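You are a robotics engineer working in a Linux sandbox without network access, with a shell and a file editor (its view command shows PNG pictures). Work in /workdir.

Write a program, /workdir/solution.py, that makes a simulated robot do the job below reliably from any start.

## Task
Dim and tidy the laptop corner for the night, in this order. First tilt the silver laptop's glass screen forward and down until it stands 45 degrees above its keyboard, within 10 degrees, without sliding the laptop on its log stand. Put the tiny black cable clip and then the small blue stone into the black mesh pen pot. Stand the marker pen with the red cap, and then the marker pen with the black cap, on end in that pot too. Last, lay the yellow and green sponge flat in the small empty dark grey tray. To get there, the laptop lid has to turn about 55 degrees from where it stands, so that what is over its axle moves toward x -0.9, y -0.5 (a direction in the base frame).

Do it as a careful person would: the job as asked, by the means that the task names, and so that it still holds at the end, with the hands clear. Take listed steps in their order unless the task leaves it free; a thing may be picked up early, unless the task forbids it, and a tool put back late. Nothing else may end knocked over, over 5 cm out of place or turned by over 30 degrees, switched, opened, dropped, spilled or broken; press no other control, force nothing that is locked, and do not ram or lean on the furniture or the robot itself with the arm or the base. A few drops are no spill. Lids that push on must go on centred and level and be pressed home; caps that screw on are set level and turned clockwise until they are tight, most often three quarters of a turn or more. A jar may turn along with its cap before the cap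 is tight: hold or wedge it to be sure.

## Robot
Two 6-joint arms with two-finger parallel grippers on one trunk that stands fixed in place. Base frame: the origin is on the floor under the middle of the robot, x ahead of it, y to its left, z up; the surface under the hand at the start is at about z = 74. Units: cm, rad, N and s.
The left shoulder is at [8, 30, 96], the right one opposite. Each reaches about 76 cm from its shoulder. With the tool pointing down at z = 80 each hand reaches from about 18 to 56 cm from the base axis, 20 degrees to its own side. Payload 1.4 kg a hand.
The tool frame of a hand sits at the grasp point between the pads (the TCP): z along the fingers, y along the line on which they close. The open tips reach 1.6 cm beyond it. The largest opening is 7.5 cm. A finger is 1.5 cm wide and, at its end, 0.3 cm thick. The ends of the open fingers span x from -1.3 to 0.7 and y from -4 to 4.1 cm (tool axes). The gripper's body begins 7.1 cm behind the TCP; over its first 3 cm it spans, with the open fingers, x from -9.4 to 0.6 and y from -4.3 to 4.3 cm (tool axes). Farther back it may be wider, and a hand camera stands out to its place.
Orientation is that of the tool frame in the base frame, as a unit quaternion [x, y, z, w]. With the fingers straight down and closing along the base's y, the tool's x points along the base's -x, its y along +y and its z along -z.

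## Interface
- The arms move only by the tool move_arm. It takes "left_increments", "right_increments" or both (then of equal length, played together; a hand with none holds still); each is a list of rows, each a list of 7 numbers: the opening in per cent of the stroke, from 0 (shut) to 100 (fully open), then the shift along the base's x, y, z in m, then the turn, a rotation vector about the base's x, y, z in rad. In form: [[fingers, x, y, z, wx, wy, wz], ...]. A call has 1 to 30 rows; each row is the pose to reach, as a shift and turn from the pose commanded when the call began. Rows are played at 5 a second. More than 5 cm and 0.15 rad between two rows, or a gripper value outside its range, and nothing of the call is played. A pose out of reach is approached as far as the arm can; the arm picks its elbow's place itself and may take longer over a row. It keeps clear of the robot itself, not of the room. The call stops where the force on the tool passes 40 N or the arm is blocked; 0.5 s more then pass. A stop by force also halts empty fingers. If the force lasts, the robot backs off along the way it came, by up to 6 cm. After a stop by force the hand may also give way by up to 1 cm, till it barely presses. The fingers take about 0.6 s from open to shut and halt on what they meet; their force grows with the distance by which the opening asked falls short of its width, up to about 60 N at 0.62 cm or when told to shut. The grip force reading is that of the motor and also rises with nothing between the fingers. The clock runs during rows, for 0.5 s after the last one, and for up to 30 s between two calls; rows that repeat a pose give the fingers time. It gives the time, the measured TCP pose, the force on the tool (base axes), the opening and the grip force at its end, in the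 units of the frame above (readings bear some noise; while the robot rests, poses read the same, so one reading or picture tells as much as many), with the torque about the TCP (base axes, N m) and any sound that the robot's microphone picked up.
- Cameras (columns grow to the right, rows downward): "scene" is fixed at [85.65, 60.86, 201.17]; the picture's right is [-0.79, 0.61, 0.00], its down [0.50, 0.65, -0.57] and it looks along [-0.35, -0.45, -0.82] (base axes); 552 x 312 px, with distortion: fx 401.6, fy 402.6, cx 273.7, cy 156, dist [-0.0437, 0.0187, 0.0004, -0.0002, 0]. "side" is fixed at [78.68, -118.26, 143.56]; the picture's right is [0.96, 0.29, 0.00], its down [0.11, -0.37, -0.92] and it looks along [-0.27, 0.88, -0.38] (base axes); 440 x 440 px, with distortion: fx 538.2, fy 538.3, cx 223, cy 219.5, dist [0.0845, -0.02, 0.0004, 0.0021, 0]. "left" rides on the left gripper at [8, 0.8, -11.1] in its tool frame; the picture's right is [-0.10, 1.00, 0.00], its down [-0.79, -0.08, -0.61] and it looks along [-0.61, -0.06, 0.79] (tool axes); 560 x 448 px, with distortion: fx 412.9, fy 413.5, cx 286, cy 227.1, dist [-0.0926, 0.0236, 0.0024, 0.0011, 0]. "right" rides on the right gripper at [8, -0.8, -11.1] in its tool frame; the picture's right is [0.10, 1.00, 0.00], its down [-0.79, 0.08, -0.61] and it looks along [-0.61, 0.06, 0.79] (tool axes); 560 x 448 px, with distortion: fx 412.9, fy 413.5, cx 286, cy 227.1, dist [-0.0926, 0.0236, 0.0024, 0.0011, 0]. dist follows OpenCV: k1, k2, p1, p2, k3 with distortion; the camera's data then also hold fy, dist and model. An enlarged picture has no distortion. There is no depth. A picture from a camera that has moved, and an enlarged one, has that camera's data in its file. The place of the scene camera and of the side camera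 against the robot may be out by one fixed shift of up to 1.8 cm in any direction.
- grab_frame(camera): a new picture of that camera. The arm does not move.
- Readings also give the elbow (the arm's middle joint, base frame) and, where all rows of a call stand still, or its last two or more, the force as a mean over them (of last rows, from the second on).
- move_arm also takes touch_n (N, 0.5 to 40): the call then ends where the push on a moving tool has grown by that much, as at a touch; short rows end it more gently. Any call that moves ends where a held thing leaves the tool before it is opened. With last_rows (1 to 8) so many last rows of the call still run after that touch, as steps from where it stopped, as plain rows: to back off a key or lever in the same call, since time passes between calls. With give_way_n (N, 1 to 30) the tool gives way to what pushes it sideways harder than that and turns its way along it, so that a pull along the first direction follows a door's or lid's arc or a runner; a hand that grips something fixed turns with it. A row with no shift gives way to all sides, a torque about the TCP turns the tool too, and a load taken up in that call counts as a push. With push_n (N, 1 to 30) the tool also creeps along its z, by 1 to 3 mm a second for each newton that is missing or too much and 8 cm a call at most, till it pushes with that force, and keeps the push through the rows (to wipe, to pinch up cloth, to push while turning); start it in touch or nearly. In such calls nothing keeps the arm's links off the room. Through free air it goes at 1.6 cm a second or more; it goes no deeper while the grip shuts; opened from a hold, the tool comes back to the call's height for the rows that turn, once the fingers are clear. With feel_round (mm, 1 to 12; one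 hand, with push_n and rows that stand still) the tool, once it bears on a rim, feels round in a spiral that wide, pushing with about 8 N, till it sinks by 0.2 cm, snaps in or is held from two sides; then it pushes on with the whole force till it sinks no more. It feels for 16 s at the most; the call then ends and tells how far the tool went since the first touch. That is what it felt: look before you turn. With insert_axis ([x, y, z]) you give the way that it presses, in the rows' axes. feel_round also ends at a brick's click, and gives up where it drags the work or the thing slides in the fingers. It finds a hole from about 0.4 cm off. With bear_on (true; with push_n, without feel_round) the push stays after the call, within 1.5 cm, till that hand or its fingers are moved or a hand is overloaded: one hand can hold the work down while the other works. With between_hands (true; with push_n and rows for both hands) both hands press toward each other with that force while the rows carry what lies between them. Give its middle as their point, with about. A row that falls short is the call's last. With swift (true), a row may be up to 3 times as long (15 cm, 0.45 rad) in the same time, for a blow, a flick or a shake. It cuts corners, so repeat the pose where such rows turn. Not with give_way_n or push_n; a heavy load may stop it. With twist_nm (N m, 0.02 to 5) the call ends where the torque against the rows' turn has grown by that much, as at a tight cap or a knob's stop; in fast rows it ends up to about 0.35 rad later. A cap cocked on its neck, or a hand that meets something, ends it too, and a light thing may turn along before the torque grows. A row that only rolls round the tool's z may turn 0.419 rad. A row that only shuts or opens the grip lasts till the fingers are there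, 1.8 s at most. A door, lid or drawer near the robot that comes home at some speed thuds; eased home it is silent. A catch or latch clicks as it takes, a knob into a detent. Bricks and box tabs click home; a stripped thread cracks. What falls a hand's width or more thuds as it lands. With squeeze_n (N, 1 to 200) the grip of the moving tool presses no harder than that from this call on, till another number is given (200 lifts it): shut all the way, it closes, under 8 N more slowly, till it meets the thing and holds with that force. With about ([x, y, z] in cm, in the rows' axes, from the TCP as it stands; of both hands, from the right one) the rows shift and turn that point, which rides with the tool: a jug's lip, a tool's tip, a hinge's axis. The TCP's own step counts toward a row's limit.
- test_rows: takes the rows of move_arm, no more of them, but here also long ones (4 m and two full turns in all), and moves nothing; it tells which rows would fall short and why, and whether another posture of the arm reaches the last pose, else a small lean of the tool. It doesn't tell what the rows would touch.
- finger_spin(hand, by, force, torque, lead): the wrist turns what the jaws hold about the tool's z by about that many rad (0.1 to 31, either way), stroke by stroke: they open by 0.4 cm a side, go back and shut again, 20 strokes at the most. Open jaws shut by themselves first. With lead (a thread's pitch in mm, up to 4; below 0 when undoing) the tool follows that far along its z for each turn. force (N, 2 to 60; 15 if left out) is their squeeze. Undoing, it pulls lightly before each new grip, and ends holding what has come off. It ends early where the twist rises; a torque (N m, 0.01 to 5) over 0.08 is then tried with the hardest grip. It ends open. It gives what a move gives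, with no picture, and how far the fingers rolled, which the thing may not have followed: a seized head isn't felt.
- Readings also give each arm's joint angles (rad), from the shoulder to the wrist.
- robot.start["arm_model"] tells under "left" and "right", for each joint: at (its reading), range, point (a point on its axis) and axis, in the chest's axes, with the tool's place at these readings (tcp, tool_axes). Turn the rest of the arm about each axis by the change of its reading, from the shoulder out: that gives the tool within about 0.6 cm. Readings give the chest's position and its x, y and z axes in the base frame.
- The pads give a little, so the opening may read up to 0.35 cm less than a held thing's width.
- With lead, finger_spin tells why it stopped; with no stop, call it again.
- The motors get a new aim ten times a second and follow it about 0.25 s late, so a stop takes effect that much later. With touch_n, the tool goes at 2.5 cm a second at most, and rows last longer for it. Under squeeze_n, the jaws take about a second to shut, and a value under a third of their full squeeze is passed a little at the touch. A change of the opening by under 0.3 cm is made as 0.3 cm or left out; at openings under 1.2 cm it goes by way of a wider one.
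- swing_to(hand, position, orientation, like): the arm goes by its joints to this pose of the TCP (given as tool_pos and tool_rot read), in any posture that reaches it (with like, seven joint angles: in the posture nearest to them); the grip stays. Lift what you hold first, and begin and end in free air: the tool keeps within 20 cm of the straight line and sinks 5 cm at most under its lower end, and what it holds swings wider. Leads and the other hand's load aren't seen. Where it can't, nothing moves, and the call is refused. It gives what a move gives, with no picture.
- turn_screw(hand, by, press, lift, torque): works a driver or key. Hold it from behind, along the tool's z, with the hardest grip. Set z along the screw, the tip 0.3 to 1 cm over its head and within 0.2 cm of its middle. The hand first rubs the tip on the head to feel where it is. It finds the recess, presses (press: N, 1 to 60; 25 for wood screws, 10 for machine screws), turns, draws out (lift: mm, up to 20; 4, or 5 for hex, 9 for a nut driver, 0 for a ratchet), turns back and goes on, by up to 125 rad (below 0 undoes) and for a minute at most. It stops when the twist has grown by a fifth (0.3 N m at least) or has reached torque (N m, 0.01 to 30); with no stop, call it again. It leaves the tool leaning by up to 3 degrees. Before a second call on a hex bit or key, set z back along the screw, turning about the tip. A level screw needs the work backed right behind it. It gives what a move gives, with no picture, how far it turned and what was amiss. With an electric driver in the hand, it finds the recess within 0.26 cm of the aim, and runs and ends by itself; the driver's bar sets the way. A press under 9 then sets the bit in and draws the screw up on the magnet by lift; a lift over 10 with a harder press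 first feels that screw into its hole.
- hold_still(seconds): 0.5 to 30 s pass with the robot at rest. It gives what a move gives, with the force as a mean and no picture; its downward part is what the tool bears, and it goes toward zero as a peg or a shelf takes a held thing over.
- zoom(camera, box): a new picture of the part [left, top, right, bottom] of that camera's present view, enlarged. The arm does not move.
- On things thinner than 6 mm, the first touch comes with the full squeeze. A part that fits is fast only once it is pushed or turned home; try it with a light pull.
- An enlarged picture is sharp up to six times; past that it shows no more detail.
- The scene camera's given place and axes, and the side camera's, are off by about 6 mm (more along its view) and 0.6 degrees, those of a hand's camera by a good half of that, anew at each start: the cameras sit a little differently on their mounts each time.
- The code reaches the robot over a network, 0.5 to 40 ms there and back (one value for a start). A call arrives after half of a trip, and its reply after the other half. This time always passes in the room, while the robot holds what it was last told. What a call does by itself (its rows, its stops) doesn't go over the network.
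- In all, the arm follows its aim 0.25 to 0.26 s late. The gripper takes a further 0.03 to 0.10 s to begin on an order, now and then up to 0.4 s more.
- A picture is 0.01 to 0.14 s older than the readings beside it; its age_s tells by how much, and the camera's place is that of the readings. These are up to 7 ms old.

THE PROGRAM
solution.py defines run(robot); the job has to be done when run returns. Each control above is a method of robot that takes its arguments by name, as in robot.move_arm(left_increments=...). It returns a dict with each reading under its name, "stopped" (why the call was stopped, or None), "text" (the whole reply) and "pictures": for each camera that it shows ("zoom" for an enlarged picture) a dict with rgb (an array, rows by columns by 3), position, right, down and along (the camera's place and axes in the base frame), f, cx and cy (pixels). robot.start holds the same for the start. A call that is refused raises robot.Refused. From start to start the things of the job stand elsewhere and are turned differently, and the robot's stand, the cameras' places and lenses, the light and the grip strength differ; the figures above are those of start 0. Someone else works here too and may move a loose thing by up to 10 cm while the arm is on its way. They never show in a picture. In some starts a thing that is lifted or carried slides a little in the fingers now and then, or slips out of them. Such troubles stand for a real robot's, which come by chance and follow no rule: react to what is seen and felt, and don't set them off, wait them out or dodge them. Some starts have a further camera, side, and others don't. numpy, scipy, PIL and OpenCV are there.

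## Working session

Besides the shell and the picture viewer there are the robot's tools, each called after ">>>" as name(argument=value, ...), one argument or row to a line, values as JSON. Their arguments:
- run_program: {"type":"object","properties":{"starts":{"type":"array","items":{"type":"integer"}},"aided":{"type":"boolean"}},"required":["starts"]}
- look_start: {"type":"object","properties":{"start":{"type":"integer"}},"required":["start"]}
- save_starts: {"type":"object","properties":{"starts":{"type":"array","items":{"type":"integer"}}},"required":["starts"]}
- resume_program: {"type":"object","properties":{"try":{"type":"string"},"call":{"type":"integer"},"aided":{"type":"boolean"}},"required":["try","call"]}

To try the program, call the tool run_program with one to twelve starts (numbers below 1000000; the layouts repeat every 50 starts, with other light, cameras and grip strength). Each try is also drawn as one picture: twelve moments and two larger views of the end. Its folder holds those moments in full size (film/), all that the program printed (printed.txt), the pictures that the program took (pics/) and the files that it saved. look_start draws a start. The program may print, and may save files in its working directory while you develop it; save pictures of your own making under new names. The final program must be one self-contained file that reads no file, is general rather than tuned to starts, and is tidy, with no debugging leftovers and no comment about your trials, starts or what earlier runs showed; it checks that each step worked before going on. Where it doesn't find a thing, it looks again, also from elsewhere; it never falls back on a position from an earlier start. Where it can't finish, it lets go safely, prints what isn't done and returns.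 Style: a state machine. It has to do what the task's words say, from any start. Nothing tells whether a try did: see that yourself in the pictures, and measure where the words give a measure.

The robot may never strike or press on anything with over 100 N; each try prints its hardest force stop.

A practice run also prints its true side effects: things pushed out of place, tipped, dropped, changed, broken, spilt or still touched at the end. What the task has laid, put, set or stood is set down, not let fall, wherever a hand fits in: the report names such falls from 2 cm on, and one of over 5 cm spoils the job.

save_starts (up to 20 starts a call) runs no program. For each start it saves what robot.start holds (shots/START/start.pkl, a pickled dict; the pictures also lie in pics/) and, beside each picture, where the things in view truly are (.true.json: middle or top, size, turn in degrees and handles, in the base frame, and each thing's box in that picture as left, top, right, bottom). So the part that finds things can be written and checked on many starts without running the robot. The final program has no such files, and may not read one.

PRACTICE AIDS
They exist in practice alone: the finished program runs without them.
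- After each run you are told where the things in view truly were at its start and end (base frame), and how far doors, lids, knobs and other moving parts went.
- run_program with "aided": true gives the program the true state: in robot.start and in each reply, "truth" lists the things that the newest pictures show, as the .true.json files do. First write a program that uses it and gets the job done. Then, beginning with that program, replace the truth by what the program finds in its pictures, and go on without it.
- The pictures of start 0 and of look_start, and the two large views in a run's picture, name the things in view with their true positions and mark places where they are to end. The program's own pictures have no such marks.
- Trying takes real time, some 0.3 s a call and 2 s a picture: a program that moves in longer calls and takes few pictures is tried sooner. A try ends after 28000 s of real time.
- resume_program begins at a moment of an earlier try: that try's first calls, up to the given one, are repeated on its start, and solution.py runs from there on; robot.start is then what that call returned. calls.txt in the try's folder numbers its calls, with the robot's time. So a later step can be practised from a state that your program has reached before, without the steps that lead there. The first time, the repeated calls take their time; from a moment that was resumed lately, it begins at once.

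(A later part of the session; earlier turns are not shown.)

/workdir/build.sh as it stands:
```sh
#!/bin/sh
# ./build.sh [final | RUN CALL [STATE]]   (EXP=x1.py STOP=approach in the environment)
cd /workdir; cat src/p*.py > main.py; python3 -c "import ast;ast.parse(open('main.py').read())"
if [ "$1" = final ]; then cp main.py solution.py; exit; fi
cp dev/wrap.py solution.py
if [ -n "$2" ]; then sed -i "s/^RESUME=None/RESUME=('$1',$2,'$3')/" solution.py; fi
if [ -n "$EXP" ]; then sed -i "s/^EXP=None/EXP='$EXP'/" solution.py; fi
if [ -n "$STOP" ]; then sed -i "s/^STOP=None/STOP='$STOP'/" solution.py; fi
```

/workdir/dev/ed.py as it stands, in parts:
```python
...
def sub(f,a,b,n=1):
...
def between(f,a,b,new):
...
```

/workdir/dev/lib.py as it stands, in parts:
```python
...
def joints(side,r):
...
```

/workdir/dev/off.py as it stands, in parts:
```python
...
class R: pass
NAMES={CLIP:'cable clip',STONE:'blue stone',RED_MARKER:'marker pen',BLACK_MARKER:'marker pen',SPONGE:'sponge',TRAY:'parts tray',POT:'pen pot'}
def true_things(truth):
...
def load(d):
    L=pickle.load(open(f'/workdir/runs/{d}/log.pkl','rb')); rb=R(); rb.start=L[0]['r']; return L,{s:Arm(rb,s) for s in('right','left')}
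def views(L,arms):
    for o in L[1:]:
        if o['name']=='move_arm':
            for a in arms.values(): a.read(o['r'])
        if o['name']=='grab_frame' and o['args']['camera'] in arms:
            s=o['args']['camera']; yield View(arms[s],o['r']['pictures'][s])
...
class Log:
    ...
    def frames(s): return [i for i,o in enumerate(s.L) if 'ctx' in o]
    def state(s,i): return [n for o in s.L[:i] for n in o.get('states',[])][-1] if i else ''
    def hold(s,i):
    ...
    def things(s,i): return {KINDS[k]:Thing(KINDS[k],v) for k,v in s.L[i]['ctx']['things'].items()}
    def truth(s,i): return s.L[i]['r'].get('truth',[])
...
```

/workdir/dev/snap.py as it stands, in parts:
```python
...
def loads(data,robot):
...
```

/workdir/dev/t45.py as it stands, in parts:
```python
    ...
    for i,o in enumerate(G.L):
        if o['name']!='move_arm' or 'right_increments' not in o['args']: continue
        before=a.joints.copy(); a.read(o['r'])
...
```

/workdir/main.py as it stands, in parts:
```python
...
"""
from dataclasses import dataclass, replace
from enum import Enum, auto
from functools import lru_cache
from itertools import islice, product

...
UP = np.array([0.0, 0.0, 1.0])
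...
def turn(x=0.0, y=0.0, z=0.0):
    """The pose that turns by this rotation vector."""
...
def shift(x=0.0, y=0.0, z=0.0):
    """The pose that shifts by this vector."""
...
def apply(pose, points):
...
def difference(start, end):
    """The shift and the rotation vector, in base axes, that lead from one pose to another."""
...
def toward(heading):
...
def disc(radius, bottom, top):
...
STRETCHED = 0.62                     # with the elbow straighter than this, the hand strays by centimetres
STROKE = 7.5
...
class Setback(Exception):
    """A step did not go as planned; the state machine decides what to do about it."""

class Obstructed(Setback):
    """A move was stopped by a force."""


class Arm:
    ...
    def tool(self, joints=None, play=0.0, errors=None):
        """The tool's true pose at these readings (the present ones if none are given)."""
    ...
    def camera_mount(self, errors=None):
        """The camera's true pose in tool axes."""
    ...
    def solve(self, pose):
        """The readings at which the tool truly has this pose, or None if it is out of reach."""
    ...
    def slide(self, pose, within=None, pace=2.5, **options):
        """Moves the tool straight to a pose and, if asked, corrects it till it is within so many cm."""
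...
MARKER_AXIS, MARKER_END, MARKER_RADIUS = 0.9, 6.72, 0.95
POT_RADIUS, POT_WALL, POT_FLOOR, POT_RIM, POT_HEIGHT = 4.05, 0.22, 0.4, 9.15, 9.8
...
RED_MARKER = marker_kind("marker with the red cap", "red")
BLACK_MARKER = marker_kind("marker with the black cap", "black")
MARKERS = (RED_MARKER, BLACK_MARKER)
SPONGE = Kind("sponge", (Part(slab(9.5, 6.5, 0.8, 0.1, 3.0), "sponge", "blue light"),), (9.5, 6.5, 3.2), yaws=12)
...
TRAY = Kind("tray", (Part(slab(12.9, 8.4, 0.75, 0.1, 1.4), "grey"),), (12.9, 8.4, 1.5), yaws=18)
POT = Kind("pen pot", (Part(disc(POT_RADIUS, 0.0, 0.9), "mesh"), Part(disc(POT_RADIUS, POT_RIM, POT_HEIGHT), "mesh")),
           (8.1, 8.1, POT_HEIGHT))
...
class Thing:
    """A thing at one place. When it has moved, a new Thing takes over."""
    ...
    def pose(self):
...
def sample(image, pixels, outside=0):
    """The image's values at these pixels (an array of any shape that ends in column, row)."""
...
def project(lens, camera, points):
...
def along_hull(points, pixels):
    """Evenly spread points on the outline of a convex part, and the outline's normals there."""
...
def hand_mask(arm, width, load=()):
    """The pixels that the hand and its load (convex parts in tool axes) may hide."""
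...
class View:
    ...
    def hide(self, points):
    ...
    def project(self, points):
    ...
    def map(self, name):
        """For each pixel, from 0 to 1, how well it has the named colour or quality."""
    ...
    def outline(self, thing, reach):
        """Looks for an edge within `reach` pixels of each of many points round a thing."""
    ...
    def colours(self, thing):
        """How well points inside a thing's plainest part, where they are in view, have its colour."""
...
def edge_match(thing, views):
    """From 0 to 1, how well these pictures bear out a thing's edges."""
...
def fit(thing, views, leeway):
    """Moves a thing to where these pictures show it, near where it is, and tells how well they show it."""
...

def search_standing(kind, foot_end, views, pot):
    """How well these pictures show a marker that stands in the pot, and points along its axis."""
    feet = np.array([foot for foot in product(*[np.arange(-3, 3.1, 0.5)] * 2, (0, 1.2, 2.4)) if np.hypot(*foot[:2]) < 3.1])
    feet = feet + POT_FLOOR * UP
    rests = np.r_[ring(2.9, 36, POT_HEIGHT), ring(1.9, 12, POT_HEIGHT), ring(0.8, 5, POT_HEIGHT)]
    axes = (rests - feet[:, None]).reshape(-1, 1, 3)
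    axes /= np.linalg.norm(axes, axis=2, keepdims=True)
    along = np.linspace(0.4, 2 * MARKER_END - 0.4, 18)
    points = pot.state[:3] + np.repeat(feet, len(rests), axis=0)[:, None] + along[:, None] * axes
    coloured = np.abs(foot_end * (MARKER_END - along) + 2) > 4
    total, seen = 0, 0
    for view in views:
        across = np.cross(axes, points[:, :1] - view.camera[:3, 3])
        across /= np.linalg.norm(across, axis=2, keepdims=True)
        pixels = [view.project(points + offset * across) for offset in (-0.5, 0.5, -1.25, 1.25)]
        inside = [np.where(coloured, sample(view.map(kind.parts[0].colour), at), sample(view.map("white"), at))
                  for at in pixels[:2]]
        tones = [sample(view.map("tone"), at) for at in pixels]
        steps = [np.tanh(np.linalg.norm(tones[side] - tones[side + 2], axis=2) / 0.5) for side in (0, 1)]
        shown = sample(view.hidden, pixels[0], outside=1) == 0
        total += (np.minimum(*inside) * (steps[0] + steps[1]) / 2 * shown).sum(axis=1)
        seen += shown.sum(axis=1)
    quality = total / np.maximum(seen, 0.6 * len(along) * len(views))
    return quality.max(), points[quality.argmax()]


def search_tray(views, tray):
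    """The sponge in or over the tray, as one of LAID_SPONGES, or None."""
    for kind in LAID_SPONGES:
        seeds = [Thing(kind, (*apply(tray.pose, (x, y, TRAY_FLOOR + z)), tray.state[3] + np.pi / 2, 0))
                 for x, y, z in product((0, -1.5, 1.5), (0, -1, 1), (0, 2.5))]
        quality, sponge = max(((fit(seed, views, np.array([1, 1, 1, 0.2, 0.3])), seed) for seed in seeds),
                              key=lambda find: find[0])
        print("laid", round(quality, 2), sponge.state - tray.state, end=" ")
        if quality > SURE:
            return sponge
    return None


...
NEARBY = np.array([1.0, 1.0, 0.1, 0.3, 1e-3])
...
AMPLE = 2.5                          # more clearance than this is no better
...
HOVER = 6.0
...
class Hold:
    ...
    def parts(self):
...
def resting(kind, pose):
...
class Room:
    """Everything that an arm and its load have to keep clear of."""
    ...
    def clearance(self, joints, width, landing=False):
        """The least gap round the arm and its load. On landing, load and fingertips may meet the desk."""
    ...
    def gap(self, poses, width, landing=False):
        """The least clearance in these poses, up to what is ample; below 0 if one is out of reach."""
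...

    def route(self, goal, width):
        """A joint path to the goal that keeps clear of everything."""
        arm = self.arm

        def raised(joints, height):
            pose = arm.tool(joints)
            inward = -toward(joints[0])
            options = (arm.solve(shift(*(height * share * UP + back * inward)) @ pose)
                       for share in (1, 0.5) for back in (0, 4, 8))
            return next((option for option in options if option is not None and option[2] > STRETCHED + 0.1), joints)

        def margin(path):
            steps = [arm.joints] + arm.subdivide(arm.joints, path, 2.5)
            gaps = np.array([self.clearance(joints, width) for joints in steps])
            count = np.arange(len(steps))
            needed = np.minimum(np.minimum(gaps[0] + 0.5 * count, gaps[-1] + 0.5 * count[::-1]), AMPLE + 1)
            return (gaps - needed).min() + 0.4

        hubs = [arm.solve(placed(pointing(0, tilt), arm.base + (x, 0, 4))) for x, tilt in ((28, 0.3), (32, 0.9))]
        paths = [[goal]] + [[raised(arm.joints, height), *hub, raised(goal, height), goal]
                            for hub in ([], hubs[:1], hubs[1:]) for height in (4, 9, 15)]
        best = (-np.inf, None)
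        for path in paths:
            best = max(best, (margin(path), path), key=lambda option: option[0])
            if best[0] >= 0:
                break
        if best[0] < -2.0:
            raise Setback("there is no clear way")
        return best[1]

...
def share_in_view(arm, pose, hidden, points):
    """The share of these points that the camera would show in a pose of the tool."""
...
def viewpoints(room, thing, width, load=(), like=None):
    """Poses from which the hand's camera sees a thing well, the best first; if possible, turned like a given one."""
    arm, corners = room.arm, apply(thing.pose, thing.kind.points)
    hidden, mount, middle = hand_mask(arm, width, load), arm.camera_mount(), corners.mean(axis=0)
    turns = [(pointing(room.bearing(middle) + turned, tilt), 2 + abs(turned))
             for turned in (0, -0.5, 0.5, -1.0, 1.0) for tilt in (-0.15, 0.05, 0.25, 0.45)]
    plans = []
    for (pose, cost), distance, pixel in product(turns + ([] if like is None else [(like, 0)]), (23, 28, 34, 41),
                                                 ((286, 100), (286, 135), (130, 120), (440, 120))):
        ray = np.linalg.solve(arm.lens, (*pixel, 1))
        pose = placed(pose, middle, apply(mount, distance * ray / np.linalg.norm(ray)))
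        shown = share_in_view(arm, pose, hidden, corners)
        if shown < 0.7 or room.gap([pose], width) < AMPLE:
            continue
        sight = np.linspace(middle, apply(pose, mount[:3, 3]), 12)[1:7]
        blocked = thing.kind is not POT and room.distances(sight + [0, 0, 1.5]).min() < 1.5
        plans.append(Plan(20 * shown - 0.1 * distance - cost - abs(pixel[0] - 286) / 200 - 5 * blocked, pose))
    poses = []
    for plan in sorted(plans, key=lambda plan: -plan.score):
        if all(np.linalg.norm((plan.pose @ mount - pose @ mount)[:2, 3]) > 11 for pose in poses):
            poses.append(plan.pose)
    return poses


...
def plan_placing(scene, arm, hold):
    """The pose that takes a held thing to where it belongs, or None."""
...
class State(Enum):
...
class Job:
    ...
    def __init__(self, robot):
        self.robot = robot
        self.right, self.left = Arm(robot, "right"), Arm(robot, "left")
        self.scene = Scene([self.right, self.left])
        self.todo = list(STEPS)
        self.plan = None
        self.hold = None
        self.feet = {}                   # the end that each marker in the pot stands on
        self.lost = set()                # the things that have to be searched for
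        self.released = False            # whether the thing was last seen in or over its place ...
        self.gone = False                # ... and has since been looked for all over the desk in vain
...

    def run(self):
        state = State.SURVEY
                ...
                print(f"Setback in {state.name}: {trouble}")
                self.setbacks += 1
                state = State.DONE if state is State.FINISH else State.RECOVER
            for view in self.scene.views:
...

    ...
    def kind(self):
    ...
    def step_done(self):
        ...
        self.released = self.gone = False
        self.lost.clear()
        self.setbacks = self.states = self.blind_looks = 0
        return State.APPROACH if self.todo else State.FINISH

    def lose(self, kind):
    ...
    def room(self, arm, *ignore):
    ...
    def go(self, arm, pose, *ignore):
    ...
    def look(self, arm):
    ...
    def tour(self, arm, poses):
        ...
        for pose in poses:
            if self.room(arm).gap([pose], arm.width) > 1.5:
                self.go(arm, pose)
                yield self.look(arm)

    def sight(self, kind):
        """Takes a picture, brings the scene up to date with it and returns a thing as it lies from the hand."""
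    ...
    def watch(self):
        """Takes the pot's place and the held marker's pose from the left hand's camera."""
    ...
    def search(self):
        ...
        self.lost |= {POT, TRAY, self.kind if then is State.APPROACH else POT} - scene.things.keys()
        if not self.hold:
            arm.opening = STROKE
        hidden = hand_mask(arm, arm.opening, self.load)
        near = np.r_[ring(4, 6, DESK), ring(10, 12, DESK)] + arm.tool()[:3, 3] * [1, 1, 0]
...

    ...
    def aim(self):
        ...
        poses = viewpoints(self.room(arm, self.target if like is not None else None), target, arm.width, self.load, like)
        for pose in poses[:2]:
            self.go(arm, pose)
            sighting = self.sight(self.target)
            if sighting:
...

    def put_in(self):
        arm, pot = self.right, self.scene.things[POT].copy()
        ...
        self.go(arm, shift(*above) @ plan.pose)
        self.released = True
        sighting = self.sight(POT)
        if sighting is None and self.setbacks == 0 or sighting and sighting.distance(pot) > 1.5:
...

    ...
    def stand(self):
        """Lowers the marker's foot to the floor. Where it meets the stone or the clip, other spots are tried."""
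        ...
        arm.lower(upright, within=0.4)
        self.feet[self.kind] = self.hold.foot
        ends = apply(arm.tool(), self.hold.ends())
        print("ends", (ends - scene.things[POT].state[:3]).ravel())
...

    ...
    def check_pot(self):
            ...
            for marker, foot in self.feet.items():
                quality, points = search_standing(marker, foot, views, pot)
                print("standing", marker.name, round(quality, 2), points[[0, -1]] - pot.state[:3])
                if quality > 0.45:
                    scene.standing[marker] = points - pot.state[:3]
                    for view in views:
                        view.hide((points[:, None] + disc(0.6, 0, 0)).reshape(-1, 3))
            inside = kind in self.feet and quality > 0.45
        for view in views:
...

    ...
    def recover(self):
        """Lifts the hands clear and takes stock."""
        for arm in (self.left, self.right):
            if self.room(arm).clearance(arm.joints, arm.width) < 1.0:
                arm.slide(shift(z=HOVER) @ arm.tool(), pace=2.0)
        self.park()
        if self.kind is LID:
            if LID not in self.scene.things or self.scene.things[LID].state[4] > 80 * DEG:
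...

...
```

```bash
cd /workdir/dev; cat > t62.py <<'E'
from off import *
data=pickle.load(open('/tmp/stand.pkl','rb'))
def new(kind, foot_end, views, pot, before, wf=.03, wh=.012, off=(0.5,1.25), fine=True):
    along = np.linspace(0.4, 2 * MARKER_END - 0.4, 18)
    coloured = np.abs(foot_end * (MARKER_END - along) + 2) > 4
    def judge(lines):
        feet, axes = lines[:, None, :3], (lines[:, 3:] - lines[:, :3])[:, None]
        axes = axes / np.linalg.norm(axes, axis=2, keepdims=True)
        points = feet + along[:, None] * axes
        total, seen = 0, 0
        for view in views:
            across = np.cross(axes, pot.state[:3] + feet - view.camera[:3, 3])
            across /= np.linalg.norm(across, axis=2, keepdims=True)
            pixels = [view.project(pot.state[:3] + points + offset * across) for offset in (-off[0], off[0], -off[1], off[1])]
            inside = [np.where(coloured, sample(view.map(kind.parts[0].colour), at), sample(view.map("white"), at)) for at in pixels[:2]]
            tones = [sample(view.map("tone"), at) for at in pixels]
            steps = [np.tanh(np.linalg.norm(tones[side] - tones[side + 2], axis=2) / 0.5) for side in (0, 1)]
            shown = sample(view.hidden, pixels[0], outside=1) == 0
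            total += (np.minimum(*inside) * (steps[0] + steps[1]) / 2 * shown).sum(axis=1)
            seen += shown.sum(axis=1)
        q=total / np.maximum(seen, 0.6 * len(along) * len(views))
        strayed=np.linalg.norm(points[:, [0, -1]] - before[[0, -1]], axis=2)
        return q, q-strayed@(wf,wh), points
    spots = [spot for spot in product(np.arange(-3, 3.1, 0.5), repeat=2) if np.hypot(*spot) < 3.1]
    lines=np.array([(*f,POT_FLOOR+h,*r,POT_HEIGHT) for f in spots for h in (0,2.2) for r in spots])
    q,s,p=judge(lines)
    if fine:
        top=lines[np.argsort(-s)[:30]]
        d=np.array([(a,b,0,c,e,0) for a,b,c,e in product((-.2,0,.2),repeat=4)])
        q,s,p=judge((top[:,None]+d).reshape(-1,6))
    return q[s.argmax()],p[s.argmax()]
V0=[]
for o in data:
    if len(o['feet'])>1 and len(sys.argv)<2: continue
    G=Log(o['run']); V0.append((o,[G.view(i) for i in o['F']]))
res={}
for o,V in V0:
    pot=Thing(POT,o['pot']); K=RED_MARKER if len(o['feet'])==1 else BLACK_MARKER
    if K.name not in o['true']: continue
    e=o['feet'][K.name]; tr=o['true'][K.name]; ax=(tr[1]-tr[0])/13.44; tr=np.array([tr[0]+.4*ax,tr[1]-.4*ax]); s=f"{o['run']} {K.name[16:19]}"
    b=o['prior'][K.name]
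    def old():
        q,p=search_standing(K,e,V,pot); return q,p-pot.state[:3]
    for name,f in dict(prior=lambda:(0,b),old=old,noprior=lambda:new(K,e,V,pot,b,0,0),new=lambda:new(K,e,V,pot,b),tight=lambda:new(K,e,V,pot,b,off=(.62,1.15)),strong=lambda:new(K,e,V,pot,b,.06,.02)).items():
        t=time.time(); q,p=f(); err=np.linalg.norm((p[[0,-1]]-tr)[:,:2],axis=1); res.setdefault(name,[]).append([q,*err,time.time()-t]); s+=f' | {q:.2f} {err[0]:.1f} {err[1]:.1f}'
    print(s)
    for v in V: v.maps.clear()
for k,v in res.items(): print(k,np.mean(v,axis=0),np.max(v,axis=0))
E
python3 t62.py
```

```text
026_start10 red | 0.00 1.2 0.9 | 0.61 1.3 1.1 | 0.64 1.0 1.2 | 0.64 1.0 1.2 | 0.61 1.1 0.9 | 0.64 1.1 1.2
026_start27 red | 0.00 1.4 0.5 | 0.56 0.1 0.2 | 0.64 0.5 0.1 | 0.64 0.5 0.1 | 0.59 0.3 0.2 | 0.64 0.5 0.1
026_start30 red | 0.00 0.7 4.9 | 0.45 1.9 0.6 | 0.57 2.0 0.4 | 0.55 1.5 0.2 | 0.49 1.3 0.2 | 0.54 1.3 0.2
026_start30 red | 0.00 0.7 4.9 | 0.44 1.4 1.3 | 0.59 1.9 0.4 | 0.58 1.5 0.2 | 0.51 1.3 0.3 | 0.56 1.2 0.2
026_start32 red | 0.00 0.9 0.7 | 0.64 1.0 0.9 | 0.69 0.6 0.7 | 0.69 0.6 0.7 | 0.63 0.7 0.4 | 0.69 0.6 0.7
026_start33 red | 0.00 0.6 0.5 | 0.63 0.4 0.6 | 0.72 0.2 0.3 | 0.72 0.2 0.3 | 0.70 0.2 0.4 | 0.72 0.2 0.3
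026_start7 red | 0.00 0.8 0.6 | 0.62 1.5 1.1 | 0.68 1.1 0.6 | 0.68 1.1 0.6 | 0.65 1.1 1.0 | 0.68 1.1 0.6
027_start13 red | 0.00 1.3 1.1 | 0.72 0.3 1.1 | 0.86 0.4 0.3 | 0.86 0.4 0.3 | 0.75 0.2 0.3 | 0.86 0.4 0.3
027_start22 red | 0.00 1.1 0.3 | 0.64 0.8 0.5 | 0.71 0.8 0.5 | 0.71 0.8 0.5 | 0.60 1.0 0.5 | 0.68 0.9 0.3
027_start28 red | 0.00 1.9 0.8 | 0.52 1.6 4.1 | 0.54 2.1 3.8 | 0.53 1.6 3.9 | 0.50 1.7 3.7 | 0.38 1.7 1.3
027_start38 red | 0.00 1.2 1.4 | 0.73 0.4 0.4 | 0.74 0.4 0.3 | 0.74 0.4 0.3 | 0.69 0.8 0.3 | 0.74 0.4 0.3
027_start5 red | 0.00 0.5 1.8 | 0.64 0.6 0.2 | 0.73 0.3 0.3 | 0.73 0.3 0.3 | 0.71 0.2 0.1 | 0.73 0.3 0.3
027_start8 red | 0.00 0.8 0.7 | 0.69 0.9 0.4 | 0.75 0.6 0.5 | 0.74 0.6 0.6 | 0.64 0.6 0.3 | 0.74 0.6 0.6
032_start11 red | 0.00 0.7 0.8 | 0.79 0.1 0.6 | 0.79 0.2 0.9 | 0.79 0.1 0.6 | 0.72 0.1 0.6 | 0.79 0.1 0.6
032_start14 red | 0.00 0.3 0.7 | 0.67 0.3 0.8 | 0.73 0.2 0.1 | 0.73 0.1 0.2 | 0.68 0.1 0.2 | 0.73 0.1 0.2
032_start17 red | 0.00 0.5 0.4 | 0.85 0.2 0.6 | 0.86 0.3 0.8 | 0.86 0.3 0.8 | 0.84 0.3 0.7 | 0.86 0.3 0.8
032_start21 red | 0.00 1.1 0.3 | 0.57 1.0 1.0 | 0.63 0.7 0.9 | 0.63 0.7 0.9 | 0.55 0.8 1.0 | 0.63 0.7 0.9
032_start28 red | 0.00 0.5 0.6 | 0.66 0.2 1.0 | 0.76 0.1 0.9 | 0.76 0.1 0.9 | 0.71 0.4 0.3 | 0.76 0.1 0.9
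032_start6 red | 0.00 0.2 0.4 | 0.69 0.5 0.3 | 0.76 0.4 0.3 | 0.76 0.4 0.3 | 0.73 0.4 0.2 | 0.76 0.4 0.3
033_start14 red | 0.00 1.0 0.9 | 0.69 0.9 1.3 | 0.74 0.8 0.8 | 0.74 0.9 0.9 | 0.68 0.9 0.9 | 0.74 0.9 0.9
034_start24 red | 0.00 0.8 0.5 | 0.65 0.6 1.1 | 0.76 0.7 1.0 | 0.76 0.7 1.0 | 0.75 0.7 0.7 | 0.76 0.7 1.0
034_start25 red | 0.00 0.2 1.7 | 0.79 0.4 0.3 | 0.81 0.2 0.4 | 0.81 0.2 0.4 | 0.77 0.1 0.6 | 0.81 0.2 0.4
034_start26 red | 0.00 0.4 1.2 | 0.50 0.4 0.7 | 0.63 0.4 0.3 | 0.63 0.4 0.3 | 0.61 0.4 0.4 | 0.63 0.4 0.3
034_start29 red | 0.00 1.2 3.3 | 0.66 1.7 1.1 | 0.68 1.5 1.2 | 0.68 1.3 0.9 | 0.65 1.0 0.9 | 0.67 1.1 0.8
034_start31 red | 0.00 0.3 1.6 | 0.49 0.7 0.8 | 0.65 0.4 0.3 | 0.65 0.4 0.3 | 0.62 0.3 0.3 | 0.62 0.3 0.5
034_start34 red | 0.00 0.4 1.6 | 0.59 1.9 2.5 | 0.65 0.3 0.1 | 0.65 0.3 0.1 | 0.61 0.3 0.1 | 0.65 0.3 0.1
prior [0.   0.79 1.26 0.  ] [0.   1.87 4.91 0.  ]
old [0.63 0.81 0.95 0.57] [0.85 1.95 4.14 1.56]
noprior [0.7  0.7  0.67 1.15] [0.86 2.09 3.81 2.38]
new [0.7  0.64 0.64 0.97] [0.86 1.61 3.91 2.02]
tight [0.65 0.63 0.59 0.94] [0.84 1.75 3.73 2.17]
strong [0.69 0.62 0.54 1.15] [0.86 1.74 1.25 3.93]
```

```bash
cd /workdir; cat dev/ed.py; cp -r src dev/src_v3; cat > /tmp/e.py <<'E'
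from ed import *
between(V,'def search_standing(','def search_tray(','''def search_standing(kind, foot_end, views, pot, before):
    """How well these pictures show a marker that stands in the pot, and points along its axis from the pot's
    middle. Of places that fit about as well, the one nearest to the points before is taken."""
    along = np.linspace(0.4, 2 * MARKER_END - 0.4, len(before))
    coloured = np.abs(foot_end * (MARKER_END - along) + 2) > 4

    def judge(lines):
        feet, axes = lines[:, :1], np.diff(lines, axis=1)
        points = feet + along[:, None] * axes / np.linalg.norm(axes, axis=2, keepdims=True)
        total, seen = 0, 0
        for view in views:
            across = np.cross(axes, pot.state[:3] + feet - view.camera[:3, 3])
            across /= np.linalg.norm(across, axis=2, keepdims=True)
            pixels = [view.project(pot.state[:3] + points + offset * across) for offset in (-0.55, 0.55, -1.2, 1.2)]
            inside = [np.where(coloured, sample(view.map(kind.parts[0].colour), at), sample(view.map("white"), at))
                      for at in pixels[:2]]
            tones = [sample(view.map("tone"), at) for at in pixels]
            steps = [np.tanh(np.linalg.norm(tones[side] - tones[side + 2], axis=2) / 0.5) for side in (0, 1)]
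            shown = sample(view.hidden, pixels[0], outside=1) == 0
            total += (np.minimum(*inside) * (steps[0] + steps[1]) / 2 * shown).sum(axis=1)
            seen += shown.sum(axis=1)
        quality = total / np.maximum(seen, 0.6 * len(along) * len(views))
        strayed = np.linalg.norm((points - before)[:, [0, -1]], axis=2)
        return np.argsort(strayed @ (0.04, 0.015) - quality), quality, points

    spots = [spot for spot in product(np.arange(-3, 3.1, 0.5), repeat=2) if np.hypot(*spot) < 3.1]
    coarse = np.array([[(*foot, POT_FLOOR + lift), (*rest, POT_HEIGHT)] for foot, rest, lift in product(spots, spots, (0, 2.2))])
    nudges = np.array(list(product(product((-0.2, 0, 0.2), (-0.2, 0, 0.2), (0,)), repeat=2)))
    order, quality, points = judge((coarse[judge(coarse)[0][:30], None] + nudges).reshape(-1, 2, 3))
    return quality[order[0]], points[order[0]]


''')
sub(J,'''                quality, points = search_standing(marker, foot, views, pot)
                print("standing", marker.name, round(quality, 2), points[[0, -1]] - pot.state[:3])
                if quality > 0.45:
                    scene.standing[marker] = points - pot.state[:3]
                    for view in views:
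                        view.hide((points[:, None] + disc(0.6, 0, 0)).reshape(-1, 3))
''','''                quality, points = search_standing(marker, foot, views, pot, scene.standing[marker])
                print("standing", marker.name, round(quality, 2), points[[0, -1]].ravel())
                if quality > 0.45:
                    scene.standing[marker] = points
                    for view in views:
                        view.hide((pot.state[:3] + points[:, None] + disc(0.6, 0, 0)).reshape(-1, 3))
''')
E
PYTHONPATH=dev python3 /tmp/e.py; ./build.sh; cd dev; cat > t62.py <<'E'
from off import *
data=pickle.load(open('/tmp/stand.pkl','rb'))
res={}
for o in data:
    G=Log(o['run']); V=[G.view(i) for i in o['F']]; pot=Thing(POT,o['pot']); s=o['run']
    for K in MARKERS:
        if K.name in o['true'] and K.name in o['feet']:
            tr=o['true'][K.name]; ax=(tr[1]-tr[0])/13.44; tr=np.array([tr[0]+.4*ax,tr[1]-.4*ax])
            q,p=search_standing(K,o['feet'][K.name],V,pot,o['prior'][K.name]); err=np.linalg.norm((p[[0,-1]]-tr)[:,:2],axis=1)
            s+=f' | {K.name[16:19]} {q:.2f} {err[0]:.1f} {err[1]:.1f}'; res.setdefault((K.name[16:19],len(o['feet'])),[]).append([q,*err])
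            if q>.45:
                for v in V: v.hide((pot.state[:3] + p[:, None] + disc(0.6, 0, 0)).reshape(-1, 3))
        else:
            q,p=search_standing(K,-1,V,pot,o['prior'][RED_MARKER.name]*[-1,-1,1]); s+=f' | absent {q:.2f}'; res.setdefault('absent',[]).append([q])
    if len(o['feet'])>1: print(s)
for k,v in res.items(): print(k,np.mean(v,axis=0),np.min(v,axis=0),np.max(v,axis=0))
E
python3 t62.py
```

```text
G,A,V,S,P,J=('/workdir/src/'+n for n in('p1_geometry.py','p2_arm.py','p3_vision.py','p4_scene.py','p5_plans.py','p6_job.py'))
def sub(f,a,b,n=1):
    s=open(f).read(); assert s.count(a)>=1,(f,a); open(f,'w').write(s.replace(a,b,n))
def between(f,a,b,new):
    s=open(f).read(); i=s.index(a); j=s.index(b,i+1); open(f,'w').write(s[:i]+new+s[j:])
026_start10 | red 0.35 3.2 3.9 | bla 0.61 0.5 0.6
026_start27 | red 0.61 0.5 0.1 | bla 0.61 0.5 0.3
026_start30 | red 0.53 0.9 0.3 | bla 0.62 0.2 1.1
026_start32 | red 0.48 2.1 1.9 | bla 0.56 0.1 0.5
026_start33 | red 0.34 0.6 0.5 | bla 0.52 0.4 0.8
026_start7 | red 0.62 1.4 1.1 | bla 0.78 0.2 0.5
027_start13 | red 0.62 0.9 0.3 | bla 0.59 1.2 0.0
027_start22 | red 0.68 1.1 0.2 | bla 0.77 0.9 0.5
027_start5 | red 0.76 0.3 0.1 | bla 0.61 0.1 0.2
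027_start8 | red 0.59 1.0 0.4 | bla 0.69 0.2 0.3
032_start11 | red 0.44 0.9 0.4 | bla 0.62 0.2 0.1
032_start17 | red 0.49 0.3 0.9 | bla 0.74 0.8 0.5
032_start21 | red 0.57 1.2 0.9 | bla 0.55 0.3 0.2
032_start28 | red 0.65 0.2 0.6 | bla 0.74 0.4 1.1
032_start6 | red 0.52 0.2 0.1 | bla 0.58 0.3 0.2
033_start14 | red 0.62 0.7 0.9 | bla 0.71 0.5 0.4
034_start24 | red 0.74 0.4 1.0 | bla 0.60 1.4 1.1
034_start25 | red 0.74 0.2 0.2 | bla 0.58 0.6 0.4
034_start26 | red 0.61 1.1 0.2 | bla 0.49 0.6 0.4
034_start26 | red 0.60 0.8 0.3 | bla 0.50 0.5 0.6
034_start29 | red 0.64 2.3 1.4 | bla 0.52 0.3 0.5
034_start31 | red 0.52 0.8 0.2 | bla 0.63 1.0 0.8
('red', 1) [0.68 0.59 0.51] [0.4  0.12 0.06] [0.85 1.23 1.17]
absent [0.37] [0.22] [0.52]
('red', 2) [0.58 0.96 0.73] [0.34 0.17 0.1 ] [0.76 3.24 3.85]
('bla', 2) [0.62 0.51 0.51] [0.49 0.09 0.04] [0.78 1.39 1.1 ]
```

```bash
cd /workdir; cat > /tmp/e.py <<'E'
from ed import *
sub(P,'''    arm, corners = room.arm, apply(thing.pose, thing.kind.points)
    hidden, mount, middle = hand_mask(arm, width, load), arm.camera_mount(), corners.mean(axis=0)
''','''    arm, corners = room.arm, apply(thing.pose, thing.kind.points)
    hidden, mount, middle = hand_mask(arm, width, load), arm.camera_mount(), corners.mean(axis=0)
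    marks = np.r_[corners, (corners + np.roll(corners, 4, axis=0)) / 2]
''')
sub(P,"shown = share_in_view(arm, pose, hidden, corners)","shown = share_in_view(arm, pose, hidden, marks)")
sub(J,'''        self.feet[self.kind] = self.hold.foot
        ends''','''        ends''')
sub(J,'''        self.released = True
        self.watch()''','''        self.released, self.feet[self.kind] = True, self.hold.foot
        self.watch()''')
sub(J,'''                quality, points = search_standing(marker, foot, views, pot, scene.standing[marker])
''','''                before = scene.standing.get(marker, np.linspace(0, 2 * MARKER_END * UP, 18))
                quality, points = search_standing(marker, foot, views, pot, before)
''')
E
PYTHONPATH=dev python3 /tmp/e.py; ./build.sh; cd dev; cat > t63.py <<'E'
# aim viewpoints with the sponge: share of the tray's outline in view
from off import *
import glob,os,zlib,snap
for d in sorted(sum([glob.glob(f'../runs/{a}*') for a in sys.argv[1:]],[])):
    if not os.path.exists(d+'/snaps.pkl'): continue
    snaps=pickle.load(open(d+'/snaps.pkl','rb'))
    for call,lst in sorted(snaps.items()):
        if lst[0][0]!='aim': continue
        D=snap.loads(zlib.decompress(lst[0][1]),R())
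        if D['todo'][0] is not SPONGE: continue
        S,A,h=D['scene'],D['right'],D['hold']; plan=plan_placing(S,A,h); T=S.things[TRAY]
        if not plan: print(d,'no plan'); break
        P=viewpoints(Room(S,A,h,(TRAY,)),T,A.width,h.parts(),plan.pose); hid=hand_mask(A,A.width,h.parts()); s=d[8:]
        for p in P[:3]:
            cam=p@A.camera_mount(); pts=apply(T.pose,TRAY.points); e,_=along_hull(pts,project(A.lens,cam,pts))
            s+=f' | outline {share_in_view(A,p,hid,e):.2f} dist {np.linalg.norm(cam[:3,3]-T.state[:3]):.0f} turn {np.linalg.norm(difference(p,plan.pose)[3:]):.1f} px {project(A.lens,cam,T.state[:3]).round()}'
        print(s); break
E
python3 t63.py 026 027 032 034
```

```text
026_start10 | outline 0.65 dist 35 turn 0.0 px [437. 116.] | outline 0.78 dist 41 turn 2.6 px [132. 114.] | outline 0.76 dist 42 turn 2.5 px [132. 116.]
026_start27 | outline 0.70 dist 42 turn 0.0 px [132. 115.]
026_start30 | outline 0.74 dist 42 turn 0.0 px [133. 117.] | outline 0.73 dist 41 turn 2.0 px [132. 114.] | outline 0.74 dist 42 turn 1.0 px [132. 115.]
026_start32 | outline 0.65 dist 35 turn 0.0 px [133. 116.] | outline 0.72 dist 42 turn 0.4 px [132. 115.] | outline 0.70 dist 41 turn 0.9 px [132. 114.]
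026_start33 | outline 0.69 dist 35 turn 0.0 px [438. 114.] | outline 0.70 dist 42 turn 0.0 px [132. 115.] | outline 0.69 dist 35 turn 0.7 px [438. 114.]
026_start7 | outline 0.73 dist 35 turn 0.0 px [437. 116.] | outline 0.70 dist 35 turn 1.9 px [438. 114.] | outline 0.70 dist 34 turn 1.0 px [132. 112.]
027_start13 | outline 0.86 dist 42 turn 0.0 px [132. 115.] | outline 0.77 dist 35 turn 0.4 px [133. 116.] | outline 0.79 dist 42 turn 0.9 px [132. 115.]
027_start22 | outline 0.76 dist 34 turn 2.7 px [132. 112.] | outline 0.73 dist 35 turn 2.7 px [133. 117.] | outline 0.72 dist 35 turn 1.2 px [132. 114.]
027_start38 | outline 0.74 dist 42 turn 0.0 px [134. 117.] | outline 0.72 dist 34 turn 2.1 px [132. 112.]
027_start5 | outline 0.76 dist 42 turn 0.0 px [132. 116.] | outline 0.72 dist 35 turn 0.0 px [438. 115.] | outline 0.79 dist 42 turn 0.5 px [132. 115.]
027_start8 | outline 0.91 dist 41 turn 0.3 px [132. 114.] | outline 0.67 dist 35 turn 0.0 px [438. 115.] | outline 0.78 dist 35 turn 0.7 px [133. 115.]
032_start11 | outline 0.76 dist 42 turn 0.0 px [132. 117.] | outline 0.79 dist 41 turn 0.5 px [132. 114.] | outline 0.72 dist 34 turn 0.9 px [132. 112.]
032_start17 | outline 1.00 dist 42 turn 0.0 px [135. 116.] | outline 0.87 dist 41 turn 0.4 px [132. 114.] | outline 0.78 dist 42 turn 1.0 px [132. 115.]
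032_start21 | outline 0.99 dist 42 turn 0.0 px [132. 117.] | outline 0.82 dist 42 turn 0.7 px [132. 116.] | outline 0.79 dist 41 turn 0.8 px [132. 114.]
032_start28
032_start6 | outline 0.66 dist 35 turn 0.0 px [438. 115.] | outline 0.75 dist 42 turn 0.8 px [132. 115.] | outline 0.74 dist 41 turn 0.4 px [132. 114.]
034_start24 | outline 0.65 dist 35 turn 0.0 px [437. 116.] | outline 0.71 dist 41 turn 2.7 px [132. 114.] | outline 0.67 dist 42 turn 2.7 px [132. 116.]
034_start25 | outline 0.69 dist 35 turn 0.0 px [437. 116.] | outline 0.69 dist 35 turn 1.9 px [438. 114.] | outline 0.70 dist 35 turn 2.4 px [438. 114.]
034_start26 | outline 0.69 dist 35 turn 0.0 px [437. 116.] | outline 0.69 dist 34 turn 2.0 px [439. 112.] | outline 0.67 dist 41 turn 1.1 px [132. 114.]
034_start29 | outline 0.71 dist 35 turn 1.3 px [438. 114.] | outline 0.74 dist 42 turn 2.3 px [438. 115.]
034_start31 | outline 0.80 dist 42 turn 2.9 px [132. 115.] | outline 0.73 dist 34 turn 2.4 px [439. 112.] | outline 0.72 dist 34 turn 2.4 px [132. 112.]
```

```bash
cd /workdir/dev; cat > t64.py <<'E'
# aim pictures with the sponge: parts of the match, and the lay error
from off import *
import glob,os
for d in sorted(sum([glob.glob(f'../runs/{a}*') for a in sys.argv[1:]],[])):
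    if not os.path.exists(d+'/log.pkl'): continue
    G=Log(d[8:]); F=[i for i in G.frames() if G.state(i)=='aim' and G.hold(i) and G.hold(i).kind is SPONGE][:2]
    for i in F:
        v=G.view(i); T=G.things(i)[TRAY]; q=fit(T,[v],NEARBY); o=v.outline(T,4); c=v.colours(T)
        s=f'{d[8:]} {i} q {q:.2f} edges {edge_match(T,[v]):.2f} shown {o.shown:.2f} colours {len(c)} {c.mean() if len(c) else 0:.2f} dist {np.linalg.norm(v.camera[:3,3]-T.state[:3]):.0f}'
        L=[j for j in range(i,len(G.L)) if G.state(j)=='lay' and G.L[j]['name']=='move_arm' and G.L[j]['args'].get('right_increments',[[0]])[-1][0]<50]
        if L and i==F[-1]:
            for j in L[-3:-2]:
                t={x['name']:x for x in G.truth(j) if 'centre' in x}
                if 'sponge' in t and 'parts tray' in t: s+=f" lay err {apply(turn(z=-np.radians(t['parts tray']['yaw'])),np.array(t['sponge']['centre'])-t['parts tray']['centre'])}"
        print(s)
E
python3 t64.py 026 027 032 034
```

```text
026_start10 198 q 0.96 edges 0.96 shown 0.64 colours 78 1.00 dist 35 lay err [0.02 0.2  2.5 ]
026_start27 172 q 0.94 edges 0.94 shown 0.59 colours 67 1.00 dist 28 lay err [-0.31 -0.07  2.7 ]
026_start30 218 q 0.93 edges 0.93 shown 0.71 colours 96 1.00 dist 34 lay err [-0.04  0.2   2.3 ]
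026_start32 183 q 0.96 edges 0.96 shown 0.64 colours 89 1.00 dist 35 lay err [0.1  0.01 3.  ]
026_start33 184 q 0.92 edges 0.92 shown 0.68 colours 80 1.00 dist 34 lay err [0.35 0.22 2.8 ]
026_start7 167 q 0.71 edges 0.71 shown 0.73 colours 89 0.95 dist 34 lay err [0.35 0.24 3.  ]
027_start13 158 q 0.91 edges 0.91 shown 0.86 colours 96 1.00 dist 41 lay err [-0.34  0.11  2.6 ]
027_start22 190 q 0.97 edges 0.97 shown 0.65 colours 65 0.91 dist 34 lay err [-0.   0.1  2.8]
027_start38 165 q 0.75 edges 0.75 shown 0.68 colours 80 1.00 dist 34 lay err [0.2  0.98 3.2 ]
027_start5 167 q 0.80 edges 0.80 shown 0.71 colours 80 1.00 dist 34 lay err [-0.42 -0.16  2.8 ]
027_start8 167 q 1.00 edges 1.00 shown 1.00 colours 96 1.00 dist 42 lay err [-0.1  0.2  2.9]
032_start11 166 q 0.99 edges 0.99 shown 0.73 colours 96 1.00 dist 34 lay err [0.18 0.41 1.4 ]
032_start17 160 q 1.00 edges 1.00 shown 0.82 colours 96 1.00 dist 41 lay err [-0.2  -0.69  3.9 ]
032_start21 194 q 1.00 edges 1.00 shown 1.00 colours 96 1.00 dist 42 lay err [-0.08  0.12  3.2 ]
032_start28 228 q 0.95 edges 0.95 shown 0.60 colours 55 1.00 dist 34 lay err [-0.13  0.29  3.2 ]
032_start6 184 q 0.87 edges 0.87 shown 0.65 colours 81 1.00 dist 34 lay err [-0.36  0.2   2.7 ]
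034_start24 167 q 0.92 edges 0.92 shown 0.66 colours 88 1.00 dist 34 lay err [-0.1 -0.4  2.9]
034_start25 168 q 0.92 edges 0.92 shown 0.70 colours 88 1.00 dist 34 lay err [ 0.35 -0.36  2.8 ]
034_start26 224 q 0.74 edges 0.74 shown 0.67 colours 91 0.92 dist 35 lay err [ 0.48 -0.17  2.9 ]
034_start29 174 q 0.41 edges 0.64 shown 0.30 colours 0 0.00 dist 24
034_start29 176 q 0.73 edges 0.73 shown 0.69 colours 80 1.00 dist 34 lay err [ 0.09 -0.29  3.  ]
034_start31 173 q 0.42 edges 0.65 shown 0.39 colours 2 0.95 dist 23
034_start31 175 q 0.44 edges 0.68 shown 0.37 colours 0 0.00 dist 24
```

```bash
cd /workdir; cat > /tmp/e.py <<'E'
from ed import *
sub(P,"if shown < 0.7 or room.gap([pose], width) < AMPLE:","if shown < 0.6 or room.gap([pose], width) < AMPLE:")
between(P,'    def route(self, goal, width):','        def margin(path):','''    def raised(self, joints, height, width):
        """The readings at which the hand has risen by up to a height, drawing back where that keeps it clearer."""
        arm, best = self.arm, (-np.inf, joints)
        for share, back in product((1, 0.5), (0, 4, 8)):
            option = arm.solve(shift(*(height * share * UP - back * toward(joints[0]))) @ arm.tool(joints))
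            if option is not None and option[2] > STRETCHED + 0.1:
                gaps = np.minimum([self.clearance(step, width) for step in np.linspace(joints, option, 6)[1:]], AMPLE)
                best = max(best, (gaps.min() + gaps.mean() + 2 * share - 0.1 * back, option), key=lambda rise: rise[0])
        return best[1]

    def route(self, goal, width):
        """A joint path to the goal that keeps clear of everything."""
        arm = self.arm

''')
between(P,'        paths = [[goal]] + [[raised','        best = (-np.inf, None)','''        paths = chain([[goal]], ([self.raised(arm.joints, height, width), *hub, self.raised(goal, height, width), goal]
                                 for hub in ([], hubs[:1], hubs[1:]) for height in (4, 9, 15)))
''')
sub(P,'raise Setback("there is no clear way")','raise Cornered("there is no clear way")')
sub(G,'from itertools import islice, product','from itertools import chain, islice, product')
sub(A,'''class Obstructed(Setback):''','''class Cornered(Setback):
    """No clear way leads to a pose."""


class Obstructed(Setback):''')
sub(J,'''            if self.room(arm).gap([pose], arm.width) > 1.5:
                self.go(arm, pose)
                yield self.look(arm)
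''','''            if self.room(arm).gap([pose], arm.width) > 1.5:
                with suppress(Cornered):
                    self.go(arm, pose)
                    yield self.look(arm)
''')
sub(G,'from dataclasses import','from contextlib import suppress\nfrom dataclasses import')
sub(J,'''        for arm in (self.left, self.right):
            if self.room(arm).clearance(arm.joints, arm.width) < 1.0:
                arm.slide(shift(z=HOVER) @ arm.tool(), pace=2.0)
''','''        for arm in (self.left, self.right):
            room = self.room(arm)
            if room.clearance(arm.joints, arm.width) < AMPLE:
                arm.slide(arm.tool(room.raised(arm.joints, HOVER, arm.width)), pace=2.0)
''')
between(J,'''        for pose in poses[:2]:
            self.go(arm, pose)
            sighting = self.sight(self.target)''','    def put_in(self):','''        for pose in poses[:3]:
            self.go(arm, pose)
            sighting = self.sight(self.target)
            if sighting:
                self.scene.things[self.target] = resting(self.target, sighting.pose)
                break
        else:
            if self.target not in self.sought:
                raise self.lose(self.target)
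        return State.LAY if self.kind is SPONGE else State.OFFER if self.kind in MARKERS else State.PUT_IN

''')
sub(J,'''        self.released = False            # whether''','''        self.sought = set()              # those that have been, in this step
        self.released = False            # whether''')
sub(J,'''        self.lost.clear()
''','''        self.lost, self.sought = set(), set()
''')
sub(J,'''        if not self.hold:
            arm.opening = STROKE
        hidden''','''        self.sought |= self.lost
        if not self.hold:
            arm.opening = STROKE
        hidden''')
sub(J,'''                self.setbacks += 1
                state = State.DONE''','''                if isinstance(trouble, Cornered) and self.plan:
                    self.scene.failures.append(self.plan.pose)
                self.setbacks += 1
                state = State.DONE''')
E
PYTHONPATH=dev python3 /tmp/e.py; ./build.sh; cd dev; python3 t60.py 034_start34:181 | tail -4;  python3 t63.py 032 034 | cut -c1-140
```

```text
ok
ok
ok
ok
032_start11 | outline 0.76 dist 42 turn 0.0 px [132. 117.] | outline 0.79 dist 41 turn 0.5 px [132. 114.] | outline 0.72 dist 34 turn 0.9 px
032_start17 | outline 1.00 dist 42 turn 0.0 px [135. 116.] | outline 0.87 dist 41 turn 0.4 px [132. 114.] | outline 0.78 dist 42 turn 1.0 px
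032_start21 | outline 0.99 dist 42 turn 0.0 px [132. 117.] | outline 0.82 dist 42 turn 0.7 px [132. 116.] | outline 0.79 dist 41 turn 0.8 px
032_start28 | outline 0.60 dist 29 turn 1.9 px [133. 115.] | outline 0.64 dist 34 turn 1.9 px [132. 112.] | outline 0.61 dist 28 turn 2.4 px
032_start6 | outline 0.66 dist 35 turn 0.0 px [438. 115.] | outline 0.75 dist 42 turn 0.8 px [132. 115.] | outline 0.74 dist 41 turn 0.4 px 
034_start24 | outline 0.65 dist 35 turn 0.0 px [437. 116.] | outline 0.71 dist 41 turn 2.7 px [132. 114.] | outline 0.67 dist 28 turn 2.2 px
034_start25 | outline 0.69 dist 35 turn 0.0 px [437. 116.] | outline 0.69 dist 35 turn 1.9 px [438. 114.] | outline 0.70 dist 35 turn 2.4 px
034_start26 | outline 0.69 dist 35 turn 0.0 px [437. 116.] | outline 0.69 dist 34 turn 2.0 px [439. 112.] | outline 0.67 dist 41 turn 1.1 px
034_start29 | outline 0.62 dist 35 turn 0.0 px [133. 114.] | outline 0.74 dist 42 turn 2.3 px [438. 115.] | outline 0.70 dist 35 turn 1.8 px
034_start31 | outline 0.80 dist 42 turn 2.9 px [132. 115.] | outline 0.56 dist 29 turn 0.0 px [436. 115.] | outline 0.73 dist 34 turn 2.4 px
```

```bash
cd /workdir; ./build.sh
```

```text
(no output)
```

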